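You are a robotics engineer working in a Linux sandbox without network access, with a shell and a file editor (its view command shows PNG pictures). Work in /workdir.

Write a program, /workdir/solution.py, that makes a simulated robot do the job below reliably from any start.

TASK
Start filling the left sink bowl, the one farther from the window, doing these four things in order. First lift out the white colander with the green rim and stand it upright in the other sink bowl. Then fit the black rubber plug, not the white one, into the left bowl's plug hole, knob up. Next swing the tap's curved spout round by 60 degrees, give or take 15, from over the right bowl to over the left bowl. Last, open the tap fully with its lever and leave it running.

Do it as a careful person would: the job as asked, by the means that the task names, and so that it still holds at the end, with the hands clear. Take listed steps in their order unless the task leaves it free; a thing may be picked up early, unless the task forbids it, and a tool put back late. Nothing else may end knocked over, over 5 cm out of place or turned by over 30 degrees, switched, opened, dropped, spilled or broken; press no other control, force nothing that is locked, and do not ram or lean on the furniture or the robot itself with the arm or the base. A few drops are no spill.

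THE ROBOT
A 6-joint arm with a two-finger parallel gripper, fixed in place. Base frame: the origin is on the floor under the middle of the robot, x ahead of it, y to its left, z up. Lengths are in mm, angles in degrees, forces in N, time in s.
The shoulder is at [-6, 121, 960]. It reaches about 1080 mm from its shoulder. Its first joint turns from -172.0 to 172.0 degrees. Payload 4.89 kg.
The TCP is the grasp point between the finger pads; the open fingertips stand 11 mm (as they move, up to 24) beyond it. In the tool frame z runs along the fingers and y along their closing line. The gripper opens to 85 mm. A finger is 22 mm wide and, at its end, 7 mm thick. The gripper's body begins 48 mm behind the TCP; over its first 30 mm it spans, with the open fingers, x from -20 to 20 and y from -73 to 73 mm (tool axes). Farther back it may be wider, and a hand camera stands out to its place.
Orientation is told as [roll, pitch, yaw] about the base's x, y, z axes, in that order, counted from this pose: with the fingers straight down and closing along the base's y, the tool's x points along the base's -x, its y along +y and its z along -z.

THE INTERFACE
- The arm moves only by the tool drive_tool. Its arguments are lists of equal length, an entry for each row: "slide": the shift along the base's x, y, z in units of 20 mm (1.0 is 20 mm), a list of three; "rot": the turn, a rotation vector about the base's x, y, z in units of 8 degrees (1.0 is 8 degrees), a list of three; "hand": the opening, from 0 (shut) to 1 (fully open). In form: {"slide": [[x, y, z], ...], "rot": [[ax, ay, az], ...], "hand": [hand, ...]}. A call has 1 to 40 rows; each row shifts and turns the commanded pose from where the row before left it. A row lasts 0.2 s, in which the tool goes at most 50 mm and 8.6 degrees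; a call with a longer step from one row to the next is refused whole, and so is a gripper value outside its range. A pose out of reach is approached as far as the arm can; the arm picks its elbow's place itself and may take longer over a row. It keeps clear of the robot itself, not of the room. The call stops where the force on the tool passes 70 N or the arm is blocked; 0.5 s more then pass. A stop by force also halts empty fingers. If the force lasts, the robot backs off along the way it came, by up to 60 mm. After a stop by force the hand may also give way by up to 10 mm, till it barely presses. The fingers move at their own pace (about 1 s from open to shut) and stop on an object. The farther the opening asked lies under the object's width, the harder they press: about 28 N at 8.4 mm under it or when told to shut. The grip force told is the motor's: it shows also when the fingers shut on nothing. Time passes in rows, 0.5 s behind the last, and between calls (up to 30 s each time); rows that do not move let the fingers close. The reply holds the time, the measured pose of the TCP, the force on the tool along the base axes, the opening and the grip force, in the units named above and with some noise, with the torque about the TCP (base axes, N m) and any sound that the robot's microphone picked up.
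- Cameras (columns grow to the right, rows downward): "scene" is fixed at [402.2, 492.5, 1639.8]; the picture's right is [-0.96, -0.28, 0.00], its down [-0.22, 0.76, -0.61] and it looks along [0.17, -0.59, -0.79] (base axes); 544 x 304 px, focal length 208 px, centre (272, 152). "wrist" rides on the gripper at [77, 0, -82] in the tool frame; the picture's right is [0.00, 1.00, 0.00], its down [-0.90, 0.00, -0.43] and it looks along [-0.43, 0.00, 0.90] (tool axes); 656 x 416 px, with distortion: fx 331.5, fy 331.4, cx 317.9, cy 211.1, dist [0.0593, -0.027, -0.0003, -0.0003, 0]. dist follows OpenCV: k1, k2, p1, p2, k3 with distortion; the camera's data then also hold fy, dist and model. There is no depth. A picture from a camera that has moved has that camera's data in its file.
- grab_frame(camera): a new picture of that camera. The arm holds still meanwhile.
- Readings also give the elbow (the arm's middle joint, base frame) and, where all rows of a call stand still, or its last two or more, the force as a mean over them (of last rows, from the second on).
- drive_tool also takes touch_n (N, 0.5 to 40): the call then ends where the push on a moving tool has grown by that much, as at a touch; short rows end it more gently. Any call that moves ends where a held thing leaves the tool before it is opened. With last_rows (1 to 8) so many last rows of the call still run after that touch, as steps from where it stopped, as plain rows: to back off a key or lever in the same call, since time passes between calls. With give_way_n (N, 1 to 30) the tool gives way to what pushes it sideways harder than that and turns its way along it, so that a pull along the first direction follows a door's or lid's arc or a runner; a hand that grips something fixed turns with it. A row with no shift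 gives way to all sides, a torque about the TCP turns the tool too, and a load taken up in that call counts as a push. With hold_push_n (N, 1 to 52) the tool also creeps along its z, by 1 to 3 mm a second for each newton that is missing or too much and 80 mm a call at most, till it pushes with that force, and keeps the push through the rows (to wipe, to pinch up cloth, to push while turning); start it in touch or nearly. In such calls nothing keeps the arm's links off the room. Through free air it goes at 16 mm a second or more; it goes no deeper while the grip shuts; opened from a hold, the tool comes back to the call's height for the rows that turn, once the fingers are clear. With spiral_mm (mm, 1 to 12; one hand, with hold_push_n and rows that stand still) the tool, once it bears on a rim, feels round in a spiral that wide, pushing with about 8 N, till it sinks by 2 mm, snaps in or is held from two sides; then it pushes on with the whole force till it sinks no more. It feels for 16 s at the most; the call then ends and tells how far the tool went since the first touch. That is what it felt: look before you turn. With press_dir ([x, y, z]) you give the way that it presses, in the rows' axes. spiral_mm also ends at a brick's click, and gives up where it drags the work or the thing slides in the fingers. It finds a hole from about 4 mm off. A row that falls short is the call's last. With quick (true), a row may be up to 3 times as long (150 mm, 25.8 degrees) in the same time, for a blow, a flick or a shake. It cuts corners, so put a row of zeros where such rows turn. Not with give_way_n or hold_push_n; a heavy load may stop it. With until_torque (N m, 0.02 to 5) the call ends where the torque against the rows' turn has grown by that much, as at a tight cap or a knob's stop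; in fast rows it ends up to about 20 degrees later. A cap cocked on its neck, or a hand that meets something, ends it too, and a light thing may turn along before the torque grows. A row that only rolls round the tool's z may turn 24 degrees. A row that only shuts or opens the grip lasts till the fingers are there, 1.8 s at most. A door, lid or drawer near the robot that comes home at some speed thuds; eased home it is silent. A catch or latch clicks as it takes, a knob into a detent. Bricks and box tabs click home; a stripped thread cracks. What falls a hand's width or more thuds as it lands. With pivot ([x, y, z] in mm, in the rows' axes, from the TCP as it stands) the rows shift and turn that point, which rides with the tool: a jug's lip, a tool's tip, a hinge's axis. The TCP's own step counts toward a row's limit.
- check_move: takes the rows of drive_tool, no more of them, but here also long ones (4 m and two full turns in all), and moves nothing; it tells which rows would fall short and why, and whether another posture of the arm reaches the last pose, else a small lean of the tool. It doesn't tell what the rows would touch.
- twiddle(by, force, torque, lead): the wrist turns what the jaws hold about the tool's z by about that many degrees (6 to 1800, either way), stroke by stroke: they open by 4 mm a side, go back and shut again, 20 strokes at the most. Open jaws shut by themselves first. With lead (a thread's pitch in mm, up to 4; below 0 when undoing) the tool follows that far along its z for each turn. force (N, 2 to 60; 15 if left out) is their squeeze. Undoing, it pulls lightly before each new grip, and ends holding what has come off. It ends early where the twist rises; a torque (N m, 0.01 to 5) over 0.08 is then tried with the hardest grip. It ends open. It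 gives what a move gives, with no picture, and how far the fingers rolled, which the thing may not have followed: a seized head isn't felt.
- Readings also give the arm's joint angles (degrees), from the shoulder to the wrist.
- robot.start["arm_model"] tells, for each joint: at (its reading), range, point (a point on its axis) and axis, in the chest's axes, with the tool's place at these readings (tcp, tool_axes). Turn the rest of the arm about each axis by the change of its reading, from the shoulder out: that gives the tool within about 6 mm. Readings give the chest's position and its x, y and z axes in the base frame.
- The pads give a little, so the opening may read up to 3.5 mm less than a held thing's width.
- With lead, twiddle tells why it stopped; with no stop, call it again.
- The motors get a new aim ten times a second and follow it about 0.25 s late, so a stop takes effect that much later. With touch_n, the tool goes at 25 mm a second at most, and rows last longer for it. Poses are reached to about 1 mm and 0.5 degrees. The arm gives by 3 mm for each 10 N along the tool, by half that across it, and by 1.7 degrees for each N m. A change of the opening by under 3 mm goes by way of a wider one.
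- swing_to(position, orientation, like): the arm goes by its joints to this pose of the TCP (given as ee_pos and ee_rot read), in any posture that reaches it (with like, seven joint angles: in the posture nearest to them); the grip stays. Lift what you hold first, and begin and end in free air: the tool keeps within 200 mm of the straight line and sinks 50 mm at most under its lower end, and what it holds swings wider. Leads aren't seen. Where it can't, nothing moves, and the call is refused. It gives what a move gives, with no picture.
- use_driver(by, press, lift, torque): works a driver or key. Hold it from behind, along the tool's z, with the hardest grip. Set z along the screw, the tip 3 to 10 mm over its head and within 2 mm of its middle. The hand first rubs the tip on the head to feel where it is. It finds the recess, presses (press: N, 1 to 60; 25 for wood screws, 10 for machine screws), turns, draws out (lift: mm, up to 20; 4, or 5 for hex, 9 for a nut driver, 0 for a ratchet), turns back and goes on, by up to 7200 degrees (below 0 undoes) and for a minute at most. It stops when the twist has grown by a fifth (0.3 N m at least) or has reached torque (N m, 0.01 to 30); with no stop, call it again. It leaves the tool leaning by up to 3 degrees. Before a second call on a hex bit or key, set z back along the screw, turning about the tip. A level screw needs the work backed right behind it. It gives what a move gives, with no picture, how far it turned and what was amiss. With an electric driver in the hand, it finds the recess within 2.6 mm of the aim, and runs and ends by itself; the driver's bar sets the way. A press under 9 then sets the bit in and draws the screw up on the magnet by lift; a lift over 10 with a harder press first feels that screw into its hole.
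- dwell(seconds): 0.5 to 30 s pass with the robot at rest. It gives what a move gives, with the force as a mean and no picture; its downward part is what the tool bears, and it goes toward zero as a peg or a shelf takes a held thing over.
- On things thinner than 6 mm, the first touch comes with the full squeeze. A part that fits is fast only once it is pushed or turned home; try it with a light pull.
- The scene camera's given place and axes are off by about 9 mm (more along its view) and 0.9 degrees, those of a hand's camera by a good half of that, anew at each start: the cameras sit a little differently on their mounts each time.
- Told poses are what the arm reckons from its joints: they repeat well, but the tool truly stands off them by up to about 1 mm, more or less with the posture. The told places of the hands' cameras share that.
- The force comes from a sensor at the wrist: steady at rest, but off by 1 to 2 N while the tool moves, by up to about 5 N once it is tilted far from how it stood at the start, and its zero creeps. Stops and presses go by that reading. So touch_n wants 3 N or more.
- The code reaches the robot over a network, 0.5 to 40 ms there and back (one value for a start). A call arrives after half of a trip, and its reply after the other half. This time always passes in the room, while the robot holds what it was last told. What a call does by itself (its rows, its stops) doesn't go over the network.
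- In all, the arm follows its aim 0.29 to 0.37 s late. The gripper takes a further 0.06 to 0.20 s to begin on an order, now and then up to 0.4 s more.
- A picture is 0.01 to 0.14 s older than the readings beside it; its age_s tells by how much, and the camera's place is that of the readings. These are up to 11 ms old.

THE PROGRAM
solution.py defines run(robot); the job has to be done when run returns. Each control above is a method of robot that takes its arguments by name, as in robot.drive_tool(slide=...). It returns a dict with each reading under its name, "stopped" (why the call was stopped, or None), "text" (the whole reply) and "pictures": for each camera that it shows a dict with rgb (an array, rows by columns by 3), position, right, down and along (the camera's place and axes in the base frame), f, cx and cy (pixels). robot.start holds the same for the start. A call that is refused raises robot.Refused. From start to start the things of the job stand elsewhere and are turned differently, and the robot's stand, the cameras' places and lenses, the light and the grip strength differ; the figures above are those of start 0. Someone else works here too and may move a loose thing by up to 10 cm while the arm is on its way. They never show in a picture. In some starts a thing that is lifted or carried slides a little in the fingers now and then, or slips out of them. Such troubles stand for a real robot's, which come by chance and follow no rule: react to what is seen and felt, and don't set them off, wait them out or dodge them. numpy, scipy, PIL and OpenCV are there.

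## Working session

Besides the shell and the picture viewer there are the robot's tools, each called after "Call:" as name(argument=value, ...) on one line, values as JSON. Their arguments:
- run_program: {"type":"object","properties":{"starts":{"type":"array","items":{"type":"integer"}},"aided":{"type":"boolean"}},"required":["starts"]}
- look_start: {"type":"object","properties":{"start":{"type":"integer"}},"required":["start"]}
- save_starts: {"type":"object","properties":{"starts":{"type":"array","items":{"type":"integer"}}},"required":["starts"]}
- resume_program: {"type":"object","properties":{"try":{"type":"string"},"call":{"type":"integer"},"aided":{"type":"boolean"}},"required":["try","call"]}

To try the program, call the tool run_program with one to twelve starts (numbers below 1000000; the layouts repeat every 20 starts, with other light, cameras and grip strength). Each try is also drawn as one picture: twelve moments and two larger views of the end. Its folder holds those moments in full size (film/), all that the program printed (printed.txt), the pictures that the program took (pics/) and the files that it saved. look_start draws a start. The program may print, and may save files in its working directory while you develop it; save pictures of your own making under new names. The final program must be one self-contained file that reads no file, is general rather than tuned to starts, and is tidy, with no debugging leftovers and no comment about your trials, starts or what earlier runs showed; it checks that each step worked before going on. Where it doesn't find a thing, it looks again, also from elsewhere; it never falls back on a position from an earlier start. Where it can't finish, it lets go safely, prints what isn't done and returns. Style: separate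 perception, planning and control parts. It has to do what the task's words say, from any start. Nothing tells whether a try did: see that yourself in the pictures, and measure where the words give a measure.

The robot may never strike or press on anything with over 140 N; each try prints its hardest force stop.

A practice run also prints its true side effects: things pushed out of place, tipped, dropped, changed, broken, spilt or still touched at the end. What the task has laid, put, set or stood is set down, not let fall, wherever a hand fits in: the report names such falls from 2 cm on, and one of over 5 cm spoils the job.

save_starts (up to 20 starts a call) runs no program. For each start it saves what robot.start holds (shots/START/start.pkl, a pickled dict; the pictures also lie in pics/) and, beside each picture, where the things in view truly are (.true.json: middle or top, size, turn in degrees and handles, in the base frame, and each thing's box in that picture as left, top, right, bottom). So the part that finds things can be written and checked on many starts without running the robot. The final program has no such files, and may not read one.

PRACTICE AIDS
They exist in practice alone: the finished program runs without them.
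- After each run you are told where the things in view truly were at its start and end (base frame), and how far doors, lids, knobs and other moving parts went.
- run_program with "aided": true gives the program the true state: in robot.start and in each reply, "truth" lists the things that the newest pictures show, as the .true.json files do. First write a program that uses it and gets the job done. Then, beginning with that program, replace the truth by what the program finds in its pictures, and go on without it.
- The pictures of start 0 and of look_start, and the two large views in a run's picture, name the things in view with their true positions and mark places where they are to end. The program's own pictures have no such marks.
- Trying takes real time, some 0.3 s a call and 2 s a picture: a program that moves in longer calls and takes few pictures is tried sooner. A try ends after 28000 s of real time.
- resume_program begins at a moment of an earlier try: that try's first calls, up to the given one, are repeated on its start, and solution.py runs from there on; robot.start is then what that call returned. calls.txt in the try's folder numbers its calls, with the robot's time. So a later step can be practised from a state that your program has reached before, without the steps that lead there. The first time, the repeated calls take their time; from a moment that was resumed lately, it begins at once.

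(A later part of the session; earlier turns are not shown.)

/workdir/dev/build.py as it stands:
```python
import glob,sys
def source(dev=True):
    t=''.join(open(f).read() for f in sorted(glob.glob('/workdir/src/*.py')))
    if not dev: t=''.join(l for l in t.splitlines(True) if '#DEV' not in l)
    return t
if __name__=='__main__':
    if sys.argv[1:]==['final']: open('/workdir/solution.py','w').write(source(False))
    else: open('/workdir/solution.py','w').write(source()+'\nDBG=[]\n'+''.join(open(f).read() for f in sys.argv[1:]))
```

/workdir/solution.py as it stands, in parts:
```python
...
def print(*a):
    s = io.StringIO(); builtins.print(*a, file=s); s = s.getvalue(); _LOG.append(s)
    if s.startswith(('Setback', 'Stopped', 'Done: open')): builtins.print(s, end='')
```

```bash
cd /workdir && grep -H "  drain" runs/*/log.txt | awk '$NF<0.6' | cut -c1-120; python3 dev/build.py final && cp solution.py dev/final_v4.py && python3 - <<'EOF'
import ast,collections,re
src=open('solution.py').read(); t=ast.parse(src)
defs=set()
for n in ast.walk(t):
    if isinstance(n,(ast.FunctionDef,ast.ClassDef)): defs.add(n.name)
    if isinstance(n,ast.Name) and isinstance(n.ctx,ast.Store): defs.add(n.id)
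    if isinstance(n,ast.alias): defs.add(n.asname or n.name)
    if isinstance(n,ast.Attribute) and isinstance(n.ctx,ast.Store): defs.add(n.attr)
    if isinstance(n,ast.arg): defs.add(n.arg)
    if isinstance(n,ast.ExceptHandler) and n.name: defs.add(n.name)
used={n.id for n in ast.walk(t) if isinstance(n,ast.Name) and isinstance(n.ctx,ast.Load)}
attrs={n.attr for n in ast.walk(t) if isinstance(n,ast.Attribute) and isinstance(n.ctx,ast.Load)}
import builtins
print('unused',sorted(defs-used-attrs)); print('undefined',sorted(used-defs-set(dir(builtins))))
print([i for i,l in enumerate(src.split('\n')) if len(l)>120], 'open(' in src, 'truth' in src, re.findall(r'\n\n\n\n+',src))
print('\n'.join(l for l in src.split('\n') if '#' in l and '====' not in l))
EOF
```

```text
runs/026_start9/log.txt:  drain [-153.7  156.7  749. ] 0.33
runs/026_start9/log.txt:  drain [-153.5  156.7  749. ] 0.42
runs/026_start9/log.txt:  drain [-153.   156.8  749. ] 0.42
unused ['_', '__init__', '__matmul__', 'run']
undefined []
[] False False []
# Geometry, and the shapes of the things
# Perception
# ---- The sink ----
# ---- The hand camera's mounting ----
# ---- Round things: their pose has the circle's middle as origin and z toward the upper side ----
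# ---- The colander ----
# ---- The plug and its hole ----
# ---- The tap ----
# Planning
KEEP_OUT = [((-350, -650, 0), (60, -290, 975)),    # dish rack
            ((-190, -650, 0), (30, -320, 1100)),   # plates in it
            ((-360, 297, 0), (-30, 650, 960)),     # things lying beside the sink
            ((-60, 300, 0), (140, 900, 1120)),     # things standing at the wall
            ((60, -70, 0), (140, 140, 1050)),      # wall basket
            ((-50, -100, 0), (25, 25, 1015))]      # tap body and lever
# Control
    # ---- Getting its bearings ----
    # ---- Step 1: the colander ----
    # ---- Step 2: the plug ----
    # ---- Step 3: the spout ----
        start = self.find_spout() - 2  # so that the closing fingers draw it off its stop
    # ---- Step 4: the lever ----
```

Call:
run_program(starts=[61234,902315,18876,345017,72958,650099,4480,128731,99649,583318,206415,37708])

```text
start 61234: the program ran to its end; ended at 178 s after 158 calls; force stops 0; side effects: none; picture: runs/034_start61234/film.png
truly, at the start (base frame, mm): colander middle [795.0, -239.0, 797.0], turned -123.0 degrees; right sink bowl top [559.0, -483.0, 755.0], turned -135.0 degrees; sink plug middle [566.0, 54.0, 913.0], turned -39.0 degrees; left plug hole top [799.0, -285.0, 749.0], turned -135.0 degrees; tap spout middle [719.0, -495.0, 1091.0], turned to 62.0 degrees (shut 0.0, open 62.0); tap lever middle [765.0, -504.0, 994.0], turned to -0.0 degrees (shut 0.0, open 28.0)
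truly, at the end (base frame, mm): colander middle [552.0, -470.0, 797.0], turned -125.0 degrees; right sink bowl top [559.0, -483.0, 755.0], turned -135.0 degrees; sink plug middle [800.0, -285.0, 763.0], turned -64.0 degrees; left plug hole top [799.0, -285.0, 749.0], turned -135.0 degrees; tap spout middle [766.0, -433.0, 1091.0], turned to 2.8 degrees (shut 0.0, open 62.0); tap lever middle [767.0, -500.0, 1000.0], turned to 28.0 degrees (shut 0.0, open 28.0); sink plug middle [378.0, -202.0, 913.0], turned -135.0 degrees; white plate middle [495.0, -690.0, 999.0], turned -128.0 degrees
truly, parts that move: tap spout turns from 0 (shut) to 62 (open) degrees: 62 at the start, 2.8 to 62 on the way, 2.8 at the end; tap lever turns from 0 (shut) to 28 (open) degrees: -0 at the start, -0 to 28 on the way, 28 at the end; disinfectant pump slides from 0 (shut) to 9 (open) mm: -0 at the start, -0 to -0 on the way, -0 at the end
Done: find the sink
Done: stand the colander in the right bowl
Done: fit the black plug
Done: swing the spout over the left bowl
Done: open the tap

start 902315: the program ran to its end; ended at 182 s after 161 calls; force stops 0; side effects: none; picture: runs/034_start902315/film.png
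truly, at the start (base frame, mm): colander middle [385.0, -731.0, 797.0], turned 39.0 degrees; right sink bowl top [54.0, -737.0, 755.0], turned 180.0 degrees; sink plug middle [344.0, -383.0, 913.0], turned -116.0 degrees; left plug hole top [363.0, -767.0, 749.0], turned 180.0 degrees; tap spout middle [158.0, -859.0, 1091.0], turned to 62.0 degrees (shut 0.0, open 62.0); tap lever middle [184.0, -898.0, 994.0], turned to -0.0 degrees (shut 0.0, open 28.0); sink plug middle [-70.0, -410.0, 913.0], turned 180.0 degrees; white plate middle [-138.0, -838.0, 999.0], turned -173.0 degrees
truly, at the end (base frame, mm): colander middle [54.0, -722.0, 797.0], turned 36.0 degrees; right sink bowl top [54.0, -737.0, 755.0], turned 180.0 degrees; sink plug middle [363.0, -768.0, 762.0], turned -131.0 degrees; left plug hole top [363.0, -767.0, 749.0], turned 180.0 degrees; tap spout middle [234.0, -848.0, 1091.0], turned to 3.2 degrees (shut 0.0, open 62.0); tap lever middle [188.0, -895.0, 1000.0], turned to 28.0 degrees (shut 0.0, open 28.0); sink plug middle [-70.0, -410.0, 913.0], turned 180.0 degrees; white plate middle [-138.0, -838.0, 999.0], turned -173.0 degrees
truly, parts that move: tap spout turns from 0 (shut) to 62 (open) degrees: 62 at the start, 3.2 to 62 on the way, 3.2 at the end; tap lever turns from 0 (shut) to 28 (open) degrees: -0 at the start, -0 to 28 on the way, 28 at the end; disinfectant pump slides from 0 (shut) to 9 (open) mm: -0 at the start, -0 to -0 on the way, -0 at the end
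Done: find the sink
Done: stand the colander in the right bowl
Done: fit the black plug
Done: swing the spout over the left bowl
Done: open the tap

start 18876: the program ran to its end; ended at 182 s after 158 calls; force stops 0; side effects: none; picture: runs/034_start18876/film.png
truly, at the start (base frame, mm): colander middle [844.0, -281.0, 797.0], turned 35.0 degrees; right sink bowl top [559.0, -483.0, 755.0], turned -135.0 degrees; sink plug middle [556.0, -25.0, 913.0], turned -87.0 degrees; left plug hole top [799.0, -285.0, 749.0], turned -135.0 degrees; tap spout middle [719.0, -495.0, 1091.0], turned to 62.0 degrees (shut 0.0, open 62.0); tap lever middle [765.0, -504.0, 994.0], turned to -0.0 degrees (shut 0.0, open 28.0)
truly, at the end (base frame, mm): colander middle [551.0, -472.0, 797.0], turned 40.0 degrees; right sink bowl top [559.0, -483.0, 755.0], turned -135.0 degrees; sink plug middle [800.0, -286.0, 763.0], turned -101.0 degrees; left plug hole top [799.0, -285.0, 749.0], turned -135.0 degrees; tap spout middle [765.0, -434.0, 1091.0], turned to 3.4 degrees (shut 0.0, open 62.0); tap lever middle [767.0, -500.0, 1000.0], turned to 28.0 degrees (shut 0.0, open 28.0); sink plug middle [262.0, -318.0, 913.0], turned -135.0 degrees; white plate middle [495.0, -690.0, 999.0], turned -128.0 degrees
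truly, parts that move: tap spout turns from 0 (shut) to 62 (open) degrees: 62 at the start, 3.4 to 62 on the way, 3.4 at the end; tap lever turns from 0 (shut) to 28 (open) degrees: -0 at the start, -0 to 28 on the way, 28 at the end; disinfectant pump slides from 0 (shut) to 9 (open) mm: -0 at the start, -0 to -0 on the way, -0 at the end
Done: find the sink
Done: stand the colander in the right bowl
Done: fit the black plug
Done: swing the spout over the left bowl
Done: open the tap

start 345017: the program ran to its end; ended at 199 s after 176 calls; force stops 0; side effects: none; picture: runs/034_start345017/film.png
truly, at the start (base frame, mm): colander middle [800.0, 494.0, 797.0], turned -178.0 degrees; right sink bowl top [737.0, 154.0, 755.0], turned -90.0 degrees; sink plug middle [383.0, 565.0, 913.0], turned 74.0 degrees; left plug hole top [767.0, 463.0, 749.0], turned -90.0 degrees; tap spout middle [859.0, 258.0, 1091.0], turned to 62.0 degrees (shut 0.0, open 62.0); tap lever middle [898.0, 285.0, 994.0], turned to -0.0 degrees (shut 0.0, open 28.0)
truly, at the end (base frame, mm): colander middle [722.0, 156.0, 797.0], turned -165.0 degrees; right sink bowl top [737.0, 154.0, 755.0], turned -90.0 degrees; sink plug middle [768.0, 464.0, 763.0], turned 48.0 degrees; left plug hole top [767.0, 463.0, 749.0], turned -90.0 degrees; tap spout middle [848.0, 335.0, 1091.0], turned to 2.7 degrees (shut 0.0, open 62.0); tap lever middle [895.0, 289.0, 1000.0], turned to 28.0 degrees (shut 0.0, open 28.0); sink plug middle [410.0, 267.0, 913.0], turned -90.0 degrees; white plate middle [838.0, -38.0, 999.0], turned -83.0 degrees
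truly, parts that move: tap spout turns from 0 (shut) to 62 (open) degrees: 62 at the start, 2.7 to 62 on the way, 2.7 at the end; tap lever turns from 0 (shut) to 28 (open) degrees: -0 at the start, -0 to 28 on the way, 28 at the end; disinfectant pump slides from 0 (shut) to 9 (open) mm: -0 at the start, -0 to -0 on the way, -0 at the end
Done: find the sink
Setback: the colander is no longer where it was
Done: stand the colander in the right bowl
Done: fit the black plug
Done: swing the spout over the left bowl
Done: open the tap

start 72958: the program ran to its end; ended at 196 s after 162 calls; force stops 0; side effects: none; picture: runs/034_start72958/film.png
truly, at the start (base frame, mm): colander middle [350.0, -724.0, 797.0], turned -180.0 degrees; right sink bowl top [54.0, -737.0, 755.0], turned 180.0 degrees; sink plug middle [331.0, -382.0, 913.0], turned -121.0 degrees; left plug hole top [363.0, -767.0, 749.0], turned 180.0 degrees; tap spout middle [159.0, -859.0, 1091.0], turned to 62.0 degrees (shut 0.0, open 62.0); tap lever middle [185.0, -898.0, 994.0], turned to -0.0 degrees (shut 0.0, open 28.0)
truly, at the end (base frame, mm): colander middle [55.0, -723.0, 797.0], turned 174.0 degrees; right sink bowl top [54.0, -737.0, 755.0], turned 180.0 degrees; sink plug middle [364.0, -766.0, 762.0], turned -134.0 degrees; left plug hole top [363.0, -767.0, 749.0], turned 180.0 degrees; tap spout middle [234.0, -848.0, 1091.0], turned to 3.8 degrees (shut 0.0, open 62.0); tap lever middle [189.0, -895.0, 1000.0], turned to 28.0 degrees (shut 0.0, open 28.0); sink plug middle [-36.0, -410.0, 913.0], turned 180.0 degrees; white plate middle [-137.0, -838.0, 999.0], turned -173.0 degrees
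truly, parts that move: tap spout turns from 0 (shut) to 62 (open) degrees: 62 at the start, 3.8 to 62 on the way, 3.8 at the end; tap lever turns from 0 (shut) to 28 (open) degrees: -0 at the start, -0 to 28 on the way, 28 at the end; disinfectant pump slides from 0 (shut) to 9 (open) mm: -0 at the start, -0 to -0 on the way, -0 at the end
Done: find the sink
Done: stand the colander in the right bowl
Done: fit the black plug
Done: swing the spout over the left bowl
Done: open the tap

start 650099: the program ran to its end; ended at 188 s after 163 calls; force stops 0; side effects: none; picture: runs/034_start650099/film.png
truly, at the start (base frame, mm): colander middle [675.0, 323.0, 797.0], turned -17.0 degrees; right sink bowl top [687.0, 54.0, 755.0], turned -90.0 degrees; sink plug middle [313.0, 602.0, 913.0], turned -60.0 degrees; left plug hole top [717.0, 363.0, 749.0], turned -90.0 degrees; tap spout middle [809.0, 159.0, 1091.0], turned to 62.0 degrees (shut 0.0, open 62.0); tap lever middle [848.0, 185.0, 994.0], turned to -0.0 degrees (shut 0.0, open 28.0); sink plug middle [360.0, 238.0, 913.0], turned -90.0 degrees
truly, at the end (base frame, mm): colander middle [670.0, 55.0, 797.0], turned -1.0 degrees; right sink bowl top [687.0, 54.0, 755.0], turned -90.0 degrees; sink plug middle [718.0, 363.0, 762.0], turned -99.0 degrees; left plug hole top [717.0, 363.0, 749.0], turned -90.0 degrees; tap spout middle [799.0, 236.0, 1091.0], turned to 2.0 degrees (shut 0.0, open 62.0); tap lever middle [845.0, 189.0, 1000.0], turned to 28.0 degrees (shut 0.0, open 28.0); sink plug middle [360.0, 238.0, 913.0], turned -90.0 degrees; white plate middle [788.0, -137.0, 999.0], turned -83.0 degrees
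truly, parts that move: tap spout turns from 0 (shut) to 62 (open) degrees: 62 at the start, 2 to 62 on the way, 2 at the end; tap lever turns from 0 (shut) to 28 (open) degrees: -0 at the start, -0 to 28 on the way, 28 at the end; store cupboard drawer slides from 0 (shut) to 595 (open) mm: 0 at the start, 0 to 0 on the way, 0 at the end
Done: find the sink
Done: stand the colander in the right bowl
Done: fit the black plug
Done: swing the spout over the left bowl
Done: open the tap

start 4480: the program ran to its end; ended at 180 s after 159 calls; force stops 0; side effects: none; picture: runs/034_start4480/film.png
truly, at the start (base frame, mm): colander middle [724.0, 350.0, 797.0], turned -90.0 degrees; right sink bowl top [737.0, 54.0, 755.0], turned -90.0 degrees; sink plug middle [365.0, 303.0, 913.0], turned -128.0 degrees; left plug hole top [767.0, 363.0, 749.0], turned -90.0 degrees; tap spout middle [859.0, 159.0, 1091.0], turned to 62.0 degrees (shut 0.0, open 62.0); tap lever middle [898.0, 185.0, 994.0], turned to -0.0 degrees (shut 0.0, open 28.0); sink plug middle [410.0, -36.0, 913.0], turned -90.0 degrees
truly, at the end (base frame, mm): colander middle [724.0, 57.0, 797.0], turned -91.0 degrees; right sink bowl top [737.0, 54.0, 755.0], turned -90.0 degrees; sink plug middle [768.0, 363.0, 763.0], turned -146.0 degrees; left plug hole top [767.0, 363.0, 749.0], turned -90.0 degrees; tap spout middle [848.0, 236.0, 1091.0], turned to 2.4 degrees (shut 0.0, open 62.0); tap lever middle [895.0, 189.0, 1000.0], turned to 28.0 degrees (shut 0.0, open 28.0); sink plug middle [410.0, -36.0, 913.0], turned -90.0 degrees; white plate middle [838.0, -137.0, 999.0], turned -83.0 degrees
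truly, parts that move: tap spout turns from 0 (shut) to 62 (open) degrees: 62 at the start, 2.4 to 62 on the way, 2.4 at the end; tap lever turns from 0 (shut) to 28 (open) degrees: -0 at the start, -0 to 28 on the way, 28 at the end; disinfectant pump slides from 0 (shut) to 9 (open) mm: -0 at the start, -0 to -0 on the way, -0 at the end
Done: find the sink
Done: stand the colander in the right bowl
Done: fit the black plug
Done: swing the spout over the left bowl
Done: open the tap

start 128731: the program ran to its end; ended at 195 s after 175 calls; force stops 0; side effects: none; picture: runs/034_start128731/film.png
truly, at the start (base frame, mm): colander middle [724.0, -300.0, 797.0], turned -135.0 degrees; right sink bowl top [524.0, -518.0, 755.0], turned -135.0 degrees; sink plug middle [426.0, -75.0, 913.0], turned -133.0 degrees; left plug hole top [763.0, -321.0, 749.0], turned -135.0 degrees; tap spout middle [684.0, -530.0, 1091.0], turned to 62.0 degrees (shut 0.0, open 62.0); tap lever middle [730.0, -539.0, 994.0], turned to -0.0 degrees (shut 0.0, open 28.0); sink plug middle [316.0, -264.0, 913.0], turned -135.0 degrees
truly, at the end (base frame, mm): colander middle [513.0, -504.0, 797.0], turned -63.0 degrees; right sink bowl top [524.0, -518.0, 755.0], turned -135.0 degrees; sink plug middle [765.0, -321.0, 763.0], turned -140.0 degrees; left plug hole top [763.0, -321.0, 749.0], turned -135.0 degrees; tap spout middle [731.0, -469.0, 1091.0], turned to 2.6 degrees (shut 0.0, open 62.0); tap lever middle [731.0, -535.0, 1000.0], turned to 28.0 degrees (shut 0.0, open 28.0); sink plug middle [316.0, -264.0, 913.0], turned -135.0 degrees; white plate middle [460.0, -725.0, 999.0], turned -128.0 degrees
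truly, parts that move: tap spout turns from 0 (shut) to 62 (open) degrees: 62 at the start, 2.6 to 62 on the way, 2.6 at the end; tap lever turns from 0 (shut) to 28 (open) degrees: -0 at the start, -0 to 28 on the way, 28 at the end; disinfectant pump slides from 0 (shut) to 9 (open) mm: -0 at the start, -0 to -0 on the way, -0 at the end
Done: find the sink
Setback: the colander is no longer where it was
Done: stand the colander in the right bowl
Done: fit the black plug
Done: swing the spout over the left bowl
Done: open the tap

start 99649: the program ran to its end; ended at 184 s after 161 calls; force stops 0; side effects: none; picture: runs/034_start99649/film.png
truly, at the start (base frame, mm): colander middle [733.0, 490.0, 797.0], turned -56.0 degrees; right sink bowl top [687.0, 154.0, 755.0], turned -90.0 degrees; sink plug middle [296.0, 457.0, 913.0], turned 157.0 degrees; left plug hole top [717.0, 463.0, 749.0], turned -90.0 degrees; tap spout middle [809.0, 258.0, 1091.0], turned to 62.0 degrees (shut 0.0, open 62.0); tap lever middle [848.0, 285.0, 994.0], turned to -0.0 degrees (shut 0.0, open 28.0); sink plug middle [360.0, 119.0, 913.0], turned -90.0 degrees
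truly, at the end (base frame, mm): colander middle [671.0, 154.0, 797.0], turned -55.0 degrees; right sink bowl top [687.0, 154.0, 755.0], turned -90.0 degrees; sink plug middle [718.0, 463.0, 762.0], turned 132.0 degrees; left plug hole top [717.0, 463.0, 749.0], turned -90.0 degrees; tap spout middle [798.0, 335.0, 1091.0], turned to 3.0 degrees (shut 0.0, open 62.0); tap lever middle [845.0, 289.0, 1000.0], turned to 28.0 degrees (shut 0.0, open 28.0); sink plug middle [360.0, 119.0, 913.0], turned -90.0 degrees; white plate middle [788.0, -38.0, 999.0], turned -83.0 degrees
truly, parts that move: tap spout turns from 0 (shut) to 62 (open) degrees: 62 at the start, 3 to 62 on the way, 3 at the end; tap lever turns from 0 (shut) to 28 (open) degrees: -0 at the start, -0 to 28 on the way, 28 at the end
Done: find the sink
Done: stand the colander in the right bowl
Done: fit the black plug
Done: swing the spout over the left bowl
Done: open the tap

start 583318: the program ran to its end; ended at 213 s after 188 calls; force stops 0; side effects: none; picture: runs/034_start583318/film.png
truly, at the start (base frame, mm): colander middle [350.0, -724.0, 797.0], turned 180.0 degrees; right sink bowl top [54.0, -737.0, 755.0], turned 180.0 degrees; sink plug middle [331.0, -382.0, 913.0], turned -121.0 degrees; left plug hole top [363.0, -767.0, 749.0], turned 180.0 degrees; tap spout middle [158.0, -859.0, 1091.0], turned to 62.0 degrees (shut 0.0, open 62.0); tap lever middle [184.0, -898.0, 994.0], turned to -0.0 degrees (shut 0.0, open 28.0); sink plug middle [-36.0, -410.0, 913.0], turned 180.0 degrees
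truly, at the end (base frame, mm): colander middle [60.0, -724.0, 797.0], turned 179.0 degrees; right sink bowl top [54.0, -737.0, 755.0], turned 180.0 degrees; sink plug middle [362.0, -768.0, 762.0], turned -138.0 degrees; left plug hole top [363.0, -767.0, 749.0], turned 180.0 degrees; tap spout middle [234.0, -848.0, 1091.0], turned to 3.7 degrees (shut 0.0, open 62.0); tap lever middle [188.0, -895.0, 1000.0], turned to 28.0 degrees (shut 0.0, open 28.0); sink plug middle [-36.0, -410.0, 913.0], turned 180.0 degrees; white plate middle [-138.0, -838.0, 999.0], turned -173.0 degrees
truly, parts that move: tap spout turns from 0 (shut) to 62 (open) degrees: 62 at the start, 3.7 to 62 on the way, 3.7 at the end; tap lever turns from 0 (shut) to 28 (open) degrees: -0 at the start, -0 to 28 on the way, 28 at the end
Done: find the sink
Done: stand the colander in the right bowl
Setback: the plug has left the fingers
Done: fit the black plug
Done: swing the spout over the left bowl
Done: open the tap

start 206415: the program ran to its end; ended at 182 s after 160 calls; force stops 0; side effects: none; picture: runs/034_start206415/film.png
truly, at the start (base frame, mm): colander middle [385.0, -731.0, 797.0], turned 39.0 degrees; right sink bowl top [54.0, -737.0, 755.0], turned 180.0 degrees; sink plug middle [344.0, -383.0, 913.0], turned -116.0 degrees; left plug hole top [363.0, -767.0, 749.0], turned 180.0 degrees; tap spout middle [159.0, -859.0, 1091.0], turned to 62.0 degrees (shut 0.0, open 62.0); tap lever middle [185.0, -898.0, 994.0], turned to -0.0 degrees (shut 0.0, open 28.0); sink plug middle [-70.0, -410.0, 913.0], turned 180.0 degrees
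truly, at the end (base frame, mm): colander middle [58.0, -724.0, 797.0], turned 36.0 degrees; right sink bowl top [54.0, -737.0, 755.0], turned 180.0 degrees; sink plug middle [363.0, -768.0, 763.0], turned -132.0 degrees; left plug hole top [363.0, -767.0, 749.0], turned 180.0 degrees; tap spout middle [235.0, -848.0, 1091.0], turned to 3.2 degrees (shut 0.0, open 62.0); tap lever middle [189.0, -895.0, 1000.0], turned to 28.0 degrees (shut 0.0, open 28.0); sink plug middle [-70.0, -410.0, 913.0], turned 180.0 degrees; white plate middle [-137.0, -838.0, 999.0], turned -173.0 degrees
truly, parts that move: tap spout turns from 0 (shut) to 62 (open) degrees: 62 at the start, 3.2 to 62 on the way, 3.2 at the end; tap lever turns from 0 (shut) to 28 (open) degrees: -0 at the start, -0 to 28 on the way, 28 at the end; disinfectant pump slides from 0 (shut) to 9 (open) mm: -0 at the start, -0 to -0 on the way, -0 at the end
Done: find the sink
Done: stand the colander in the right bowl
Done: fit the black plug
Done: swing the spout over the left bowl
Done: open the tap

start 37708: the program ran to its end; ended at 200 s after 169 calls; force stops 0; side effects: none; picture: runs/034_start37708/film.png
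truly, at the start (base frame, mm): colander middle [439.0, -896.0, 797.0], turned -11.0 degrees; right sink bowl top [154.0, -837.0, 755.0], turned 180.0 degrees; sink plug middle [697.0, -577.0, 913.0], turned 108.0 degrees; left plug hole top [463.0, -867.0, 749.0], turned 180.0 degrees; tap spout middle [259.0, -959.0, 1091.0], turned to 62.0 degrees (shut 0.0, open 62.0); tap lever middle [285.0, -998.0, 994.0], turned to -0.0 degrees (shut 0.0, open 28.0); sink plug middle [297.0, -510.0, 913.0], turned 180.0 degrees
truly, at the end (base frame, mm): colander middle [155.0, -821.0, 797.0], turned -16.0 degrees; right sink bowl top [154.0, -837.0, 755.0], turned 180.0 degrees; sink plug middle [464.0, -867.0, 762.0], turned 83.0 degrees; left plug hole top [463.0, -867.0, 749.0], turned 180.0 degrees; tap spout middle [336.0, -949.0, 1091.0], turned to 2.0 degrees (shut 0.0, open 62.0); tap lever middle [289.0, -995.0, 1000.0], turned to 28.0 degrees (shut 0.0, open 28.0); sink plug middle [297.0, -510.0, 913.0], turned 180.0 degrees; white plate middle [-37.0, -938.0, 999.0], turned -173.0 degrees
truly, parts that move: tap spout turns from 0 (shut) to 62 (open) degrees: 62 at the start, 2 to 62 on the way, 2 at the end; tap lever turns from 0 (shut) to 28 (open) degrees: -0 at the start, -0 to 28 on the way, 28 at the end
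Done: find the sink
Setback: the colander is no longer where it was
Done: stand the colander in the right bowl
Done: fit the black plug
Done: swing the spout over the left bowl
Done: open the tap
```

```bash
cd /workdir && python3 - <<'EOF'
import glob,cv2,numpy as np
fs=sorted(glob.glob('/workdir/runs/034_start583318/pics/*wrist.png'))
sel=fs[24:28]+fs[32:39]+fs[-1:]
ims=[cv2.putText(cv2.resize(cv2.imread(f),(328,208)),f.split('/')[-1][:3],(4,16),0,0.6,(0,255,255),2) for f in sel]
cv2.imwrite('/tmp/m.png',np.vstack([np.hstack(ims[i:i+4]) for i in range(0,len(ims),4)]))
EOF
cmp solution.py dev/final_v4.py && cmp solution.py runs/034_start37708/solution.py && echo same
```

```text
same
```

View /tmp/m.png

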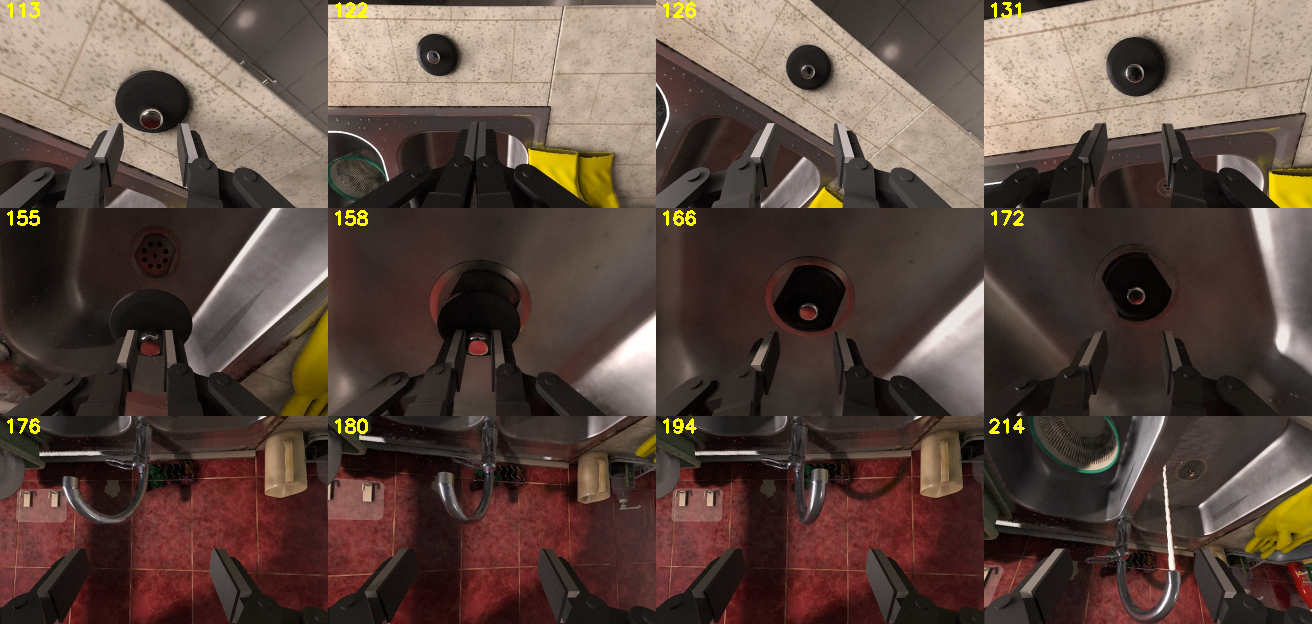

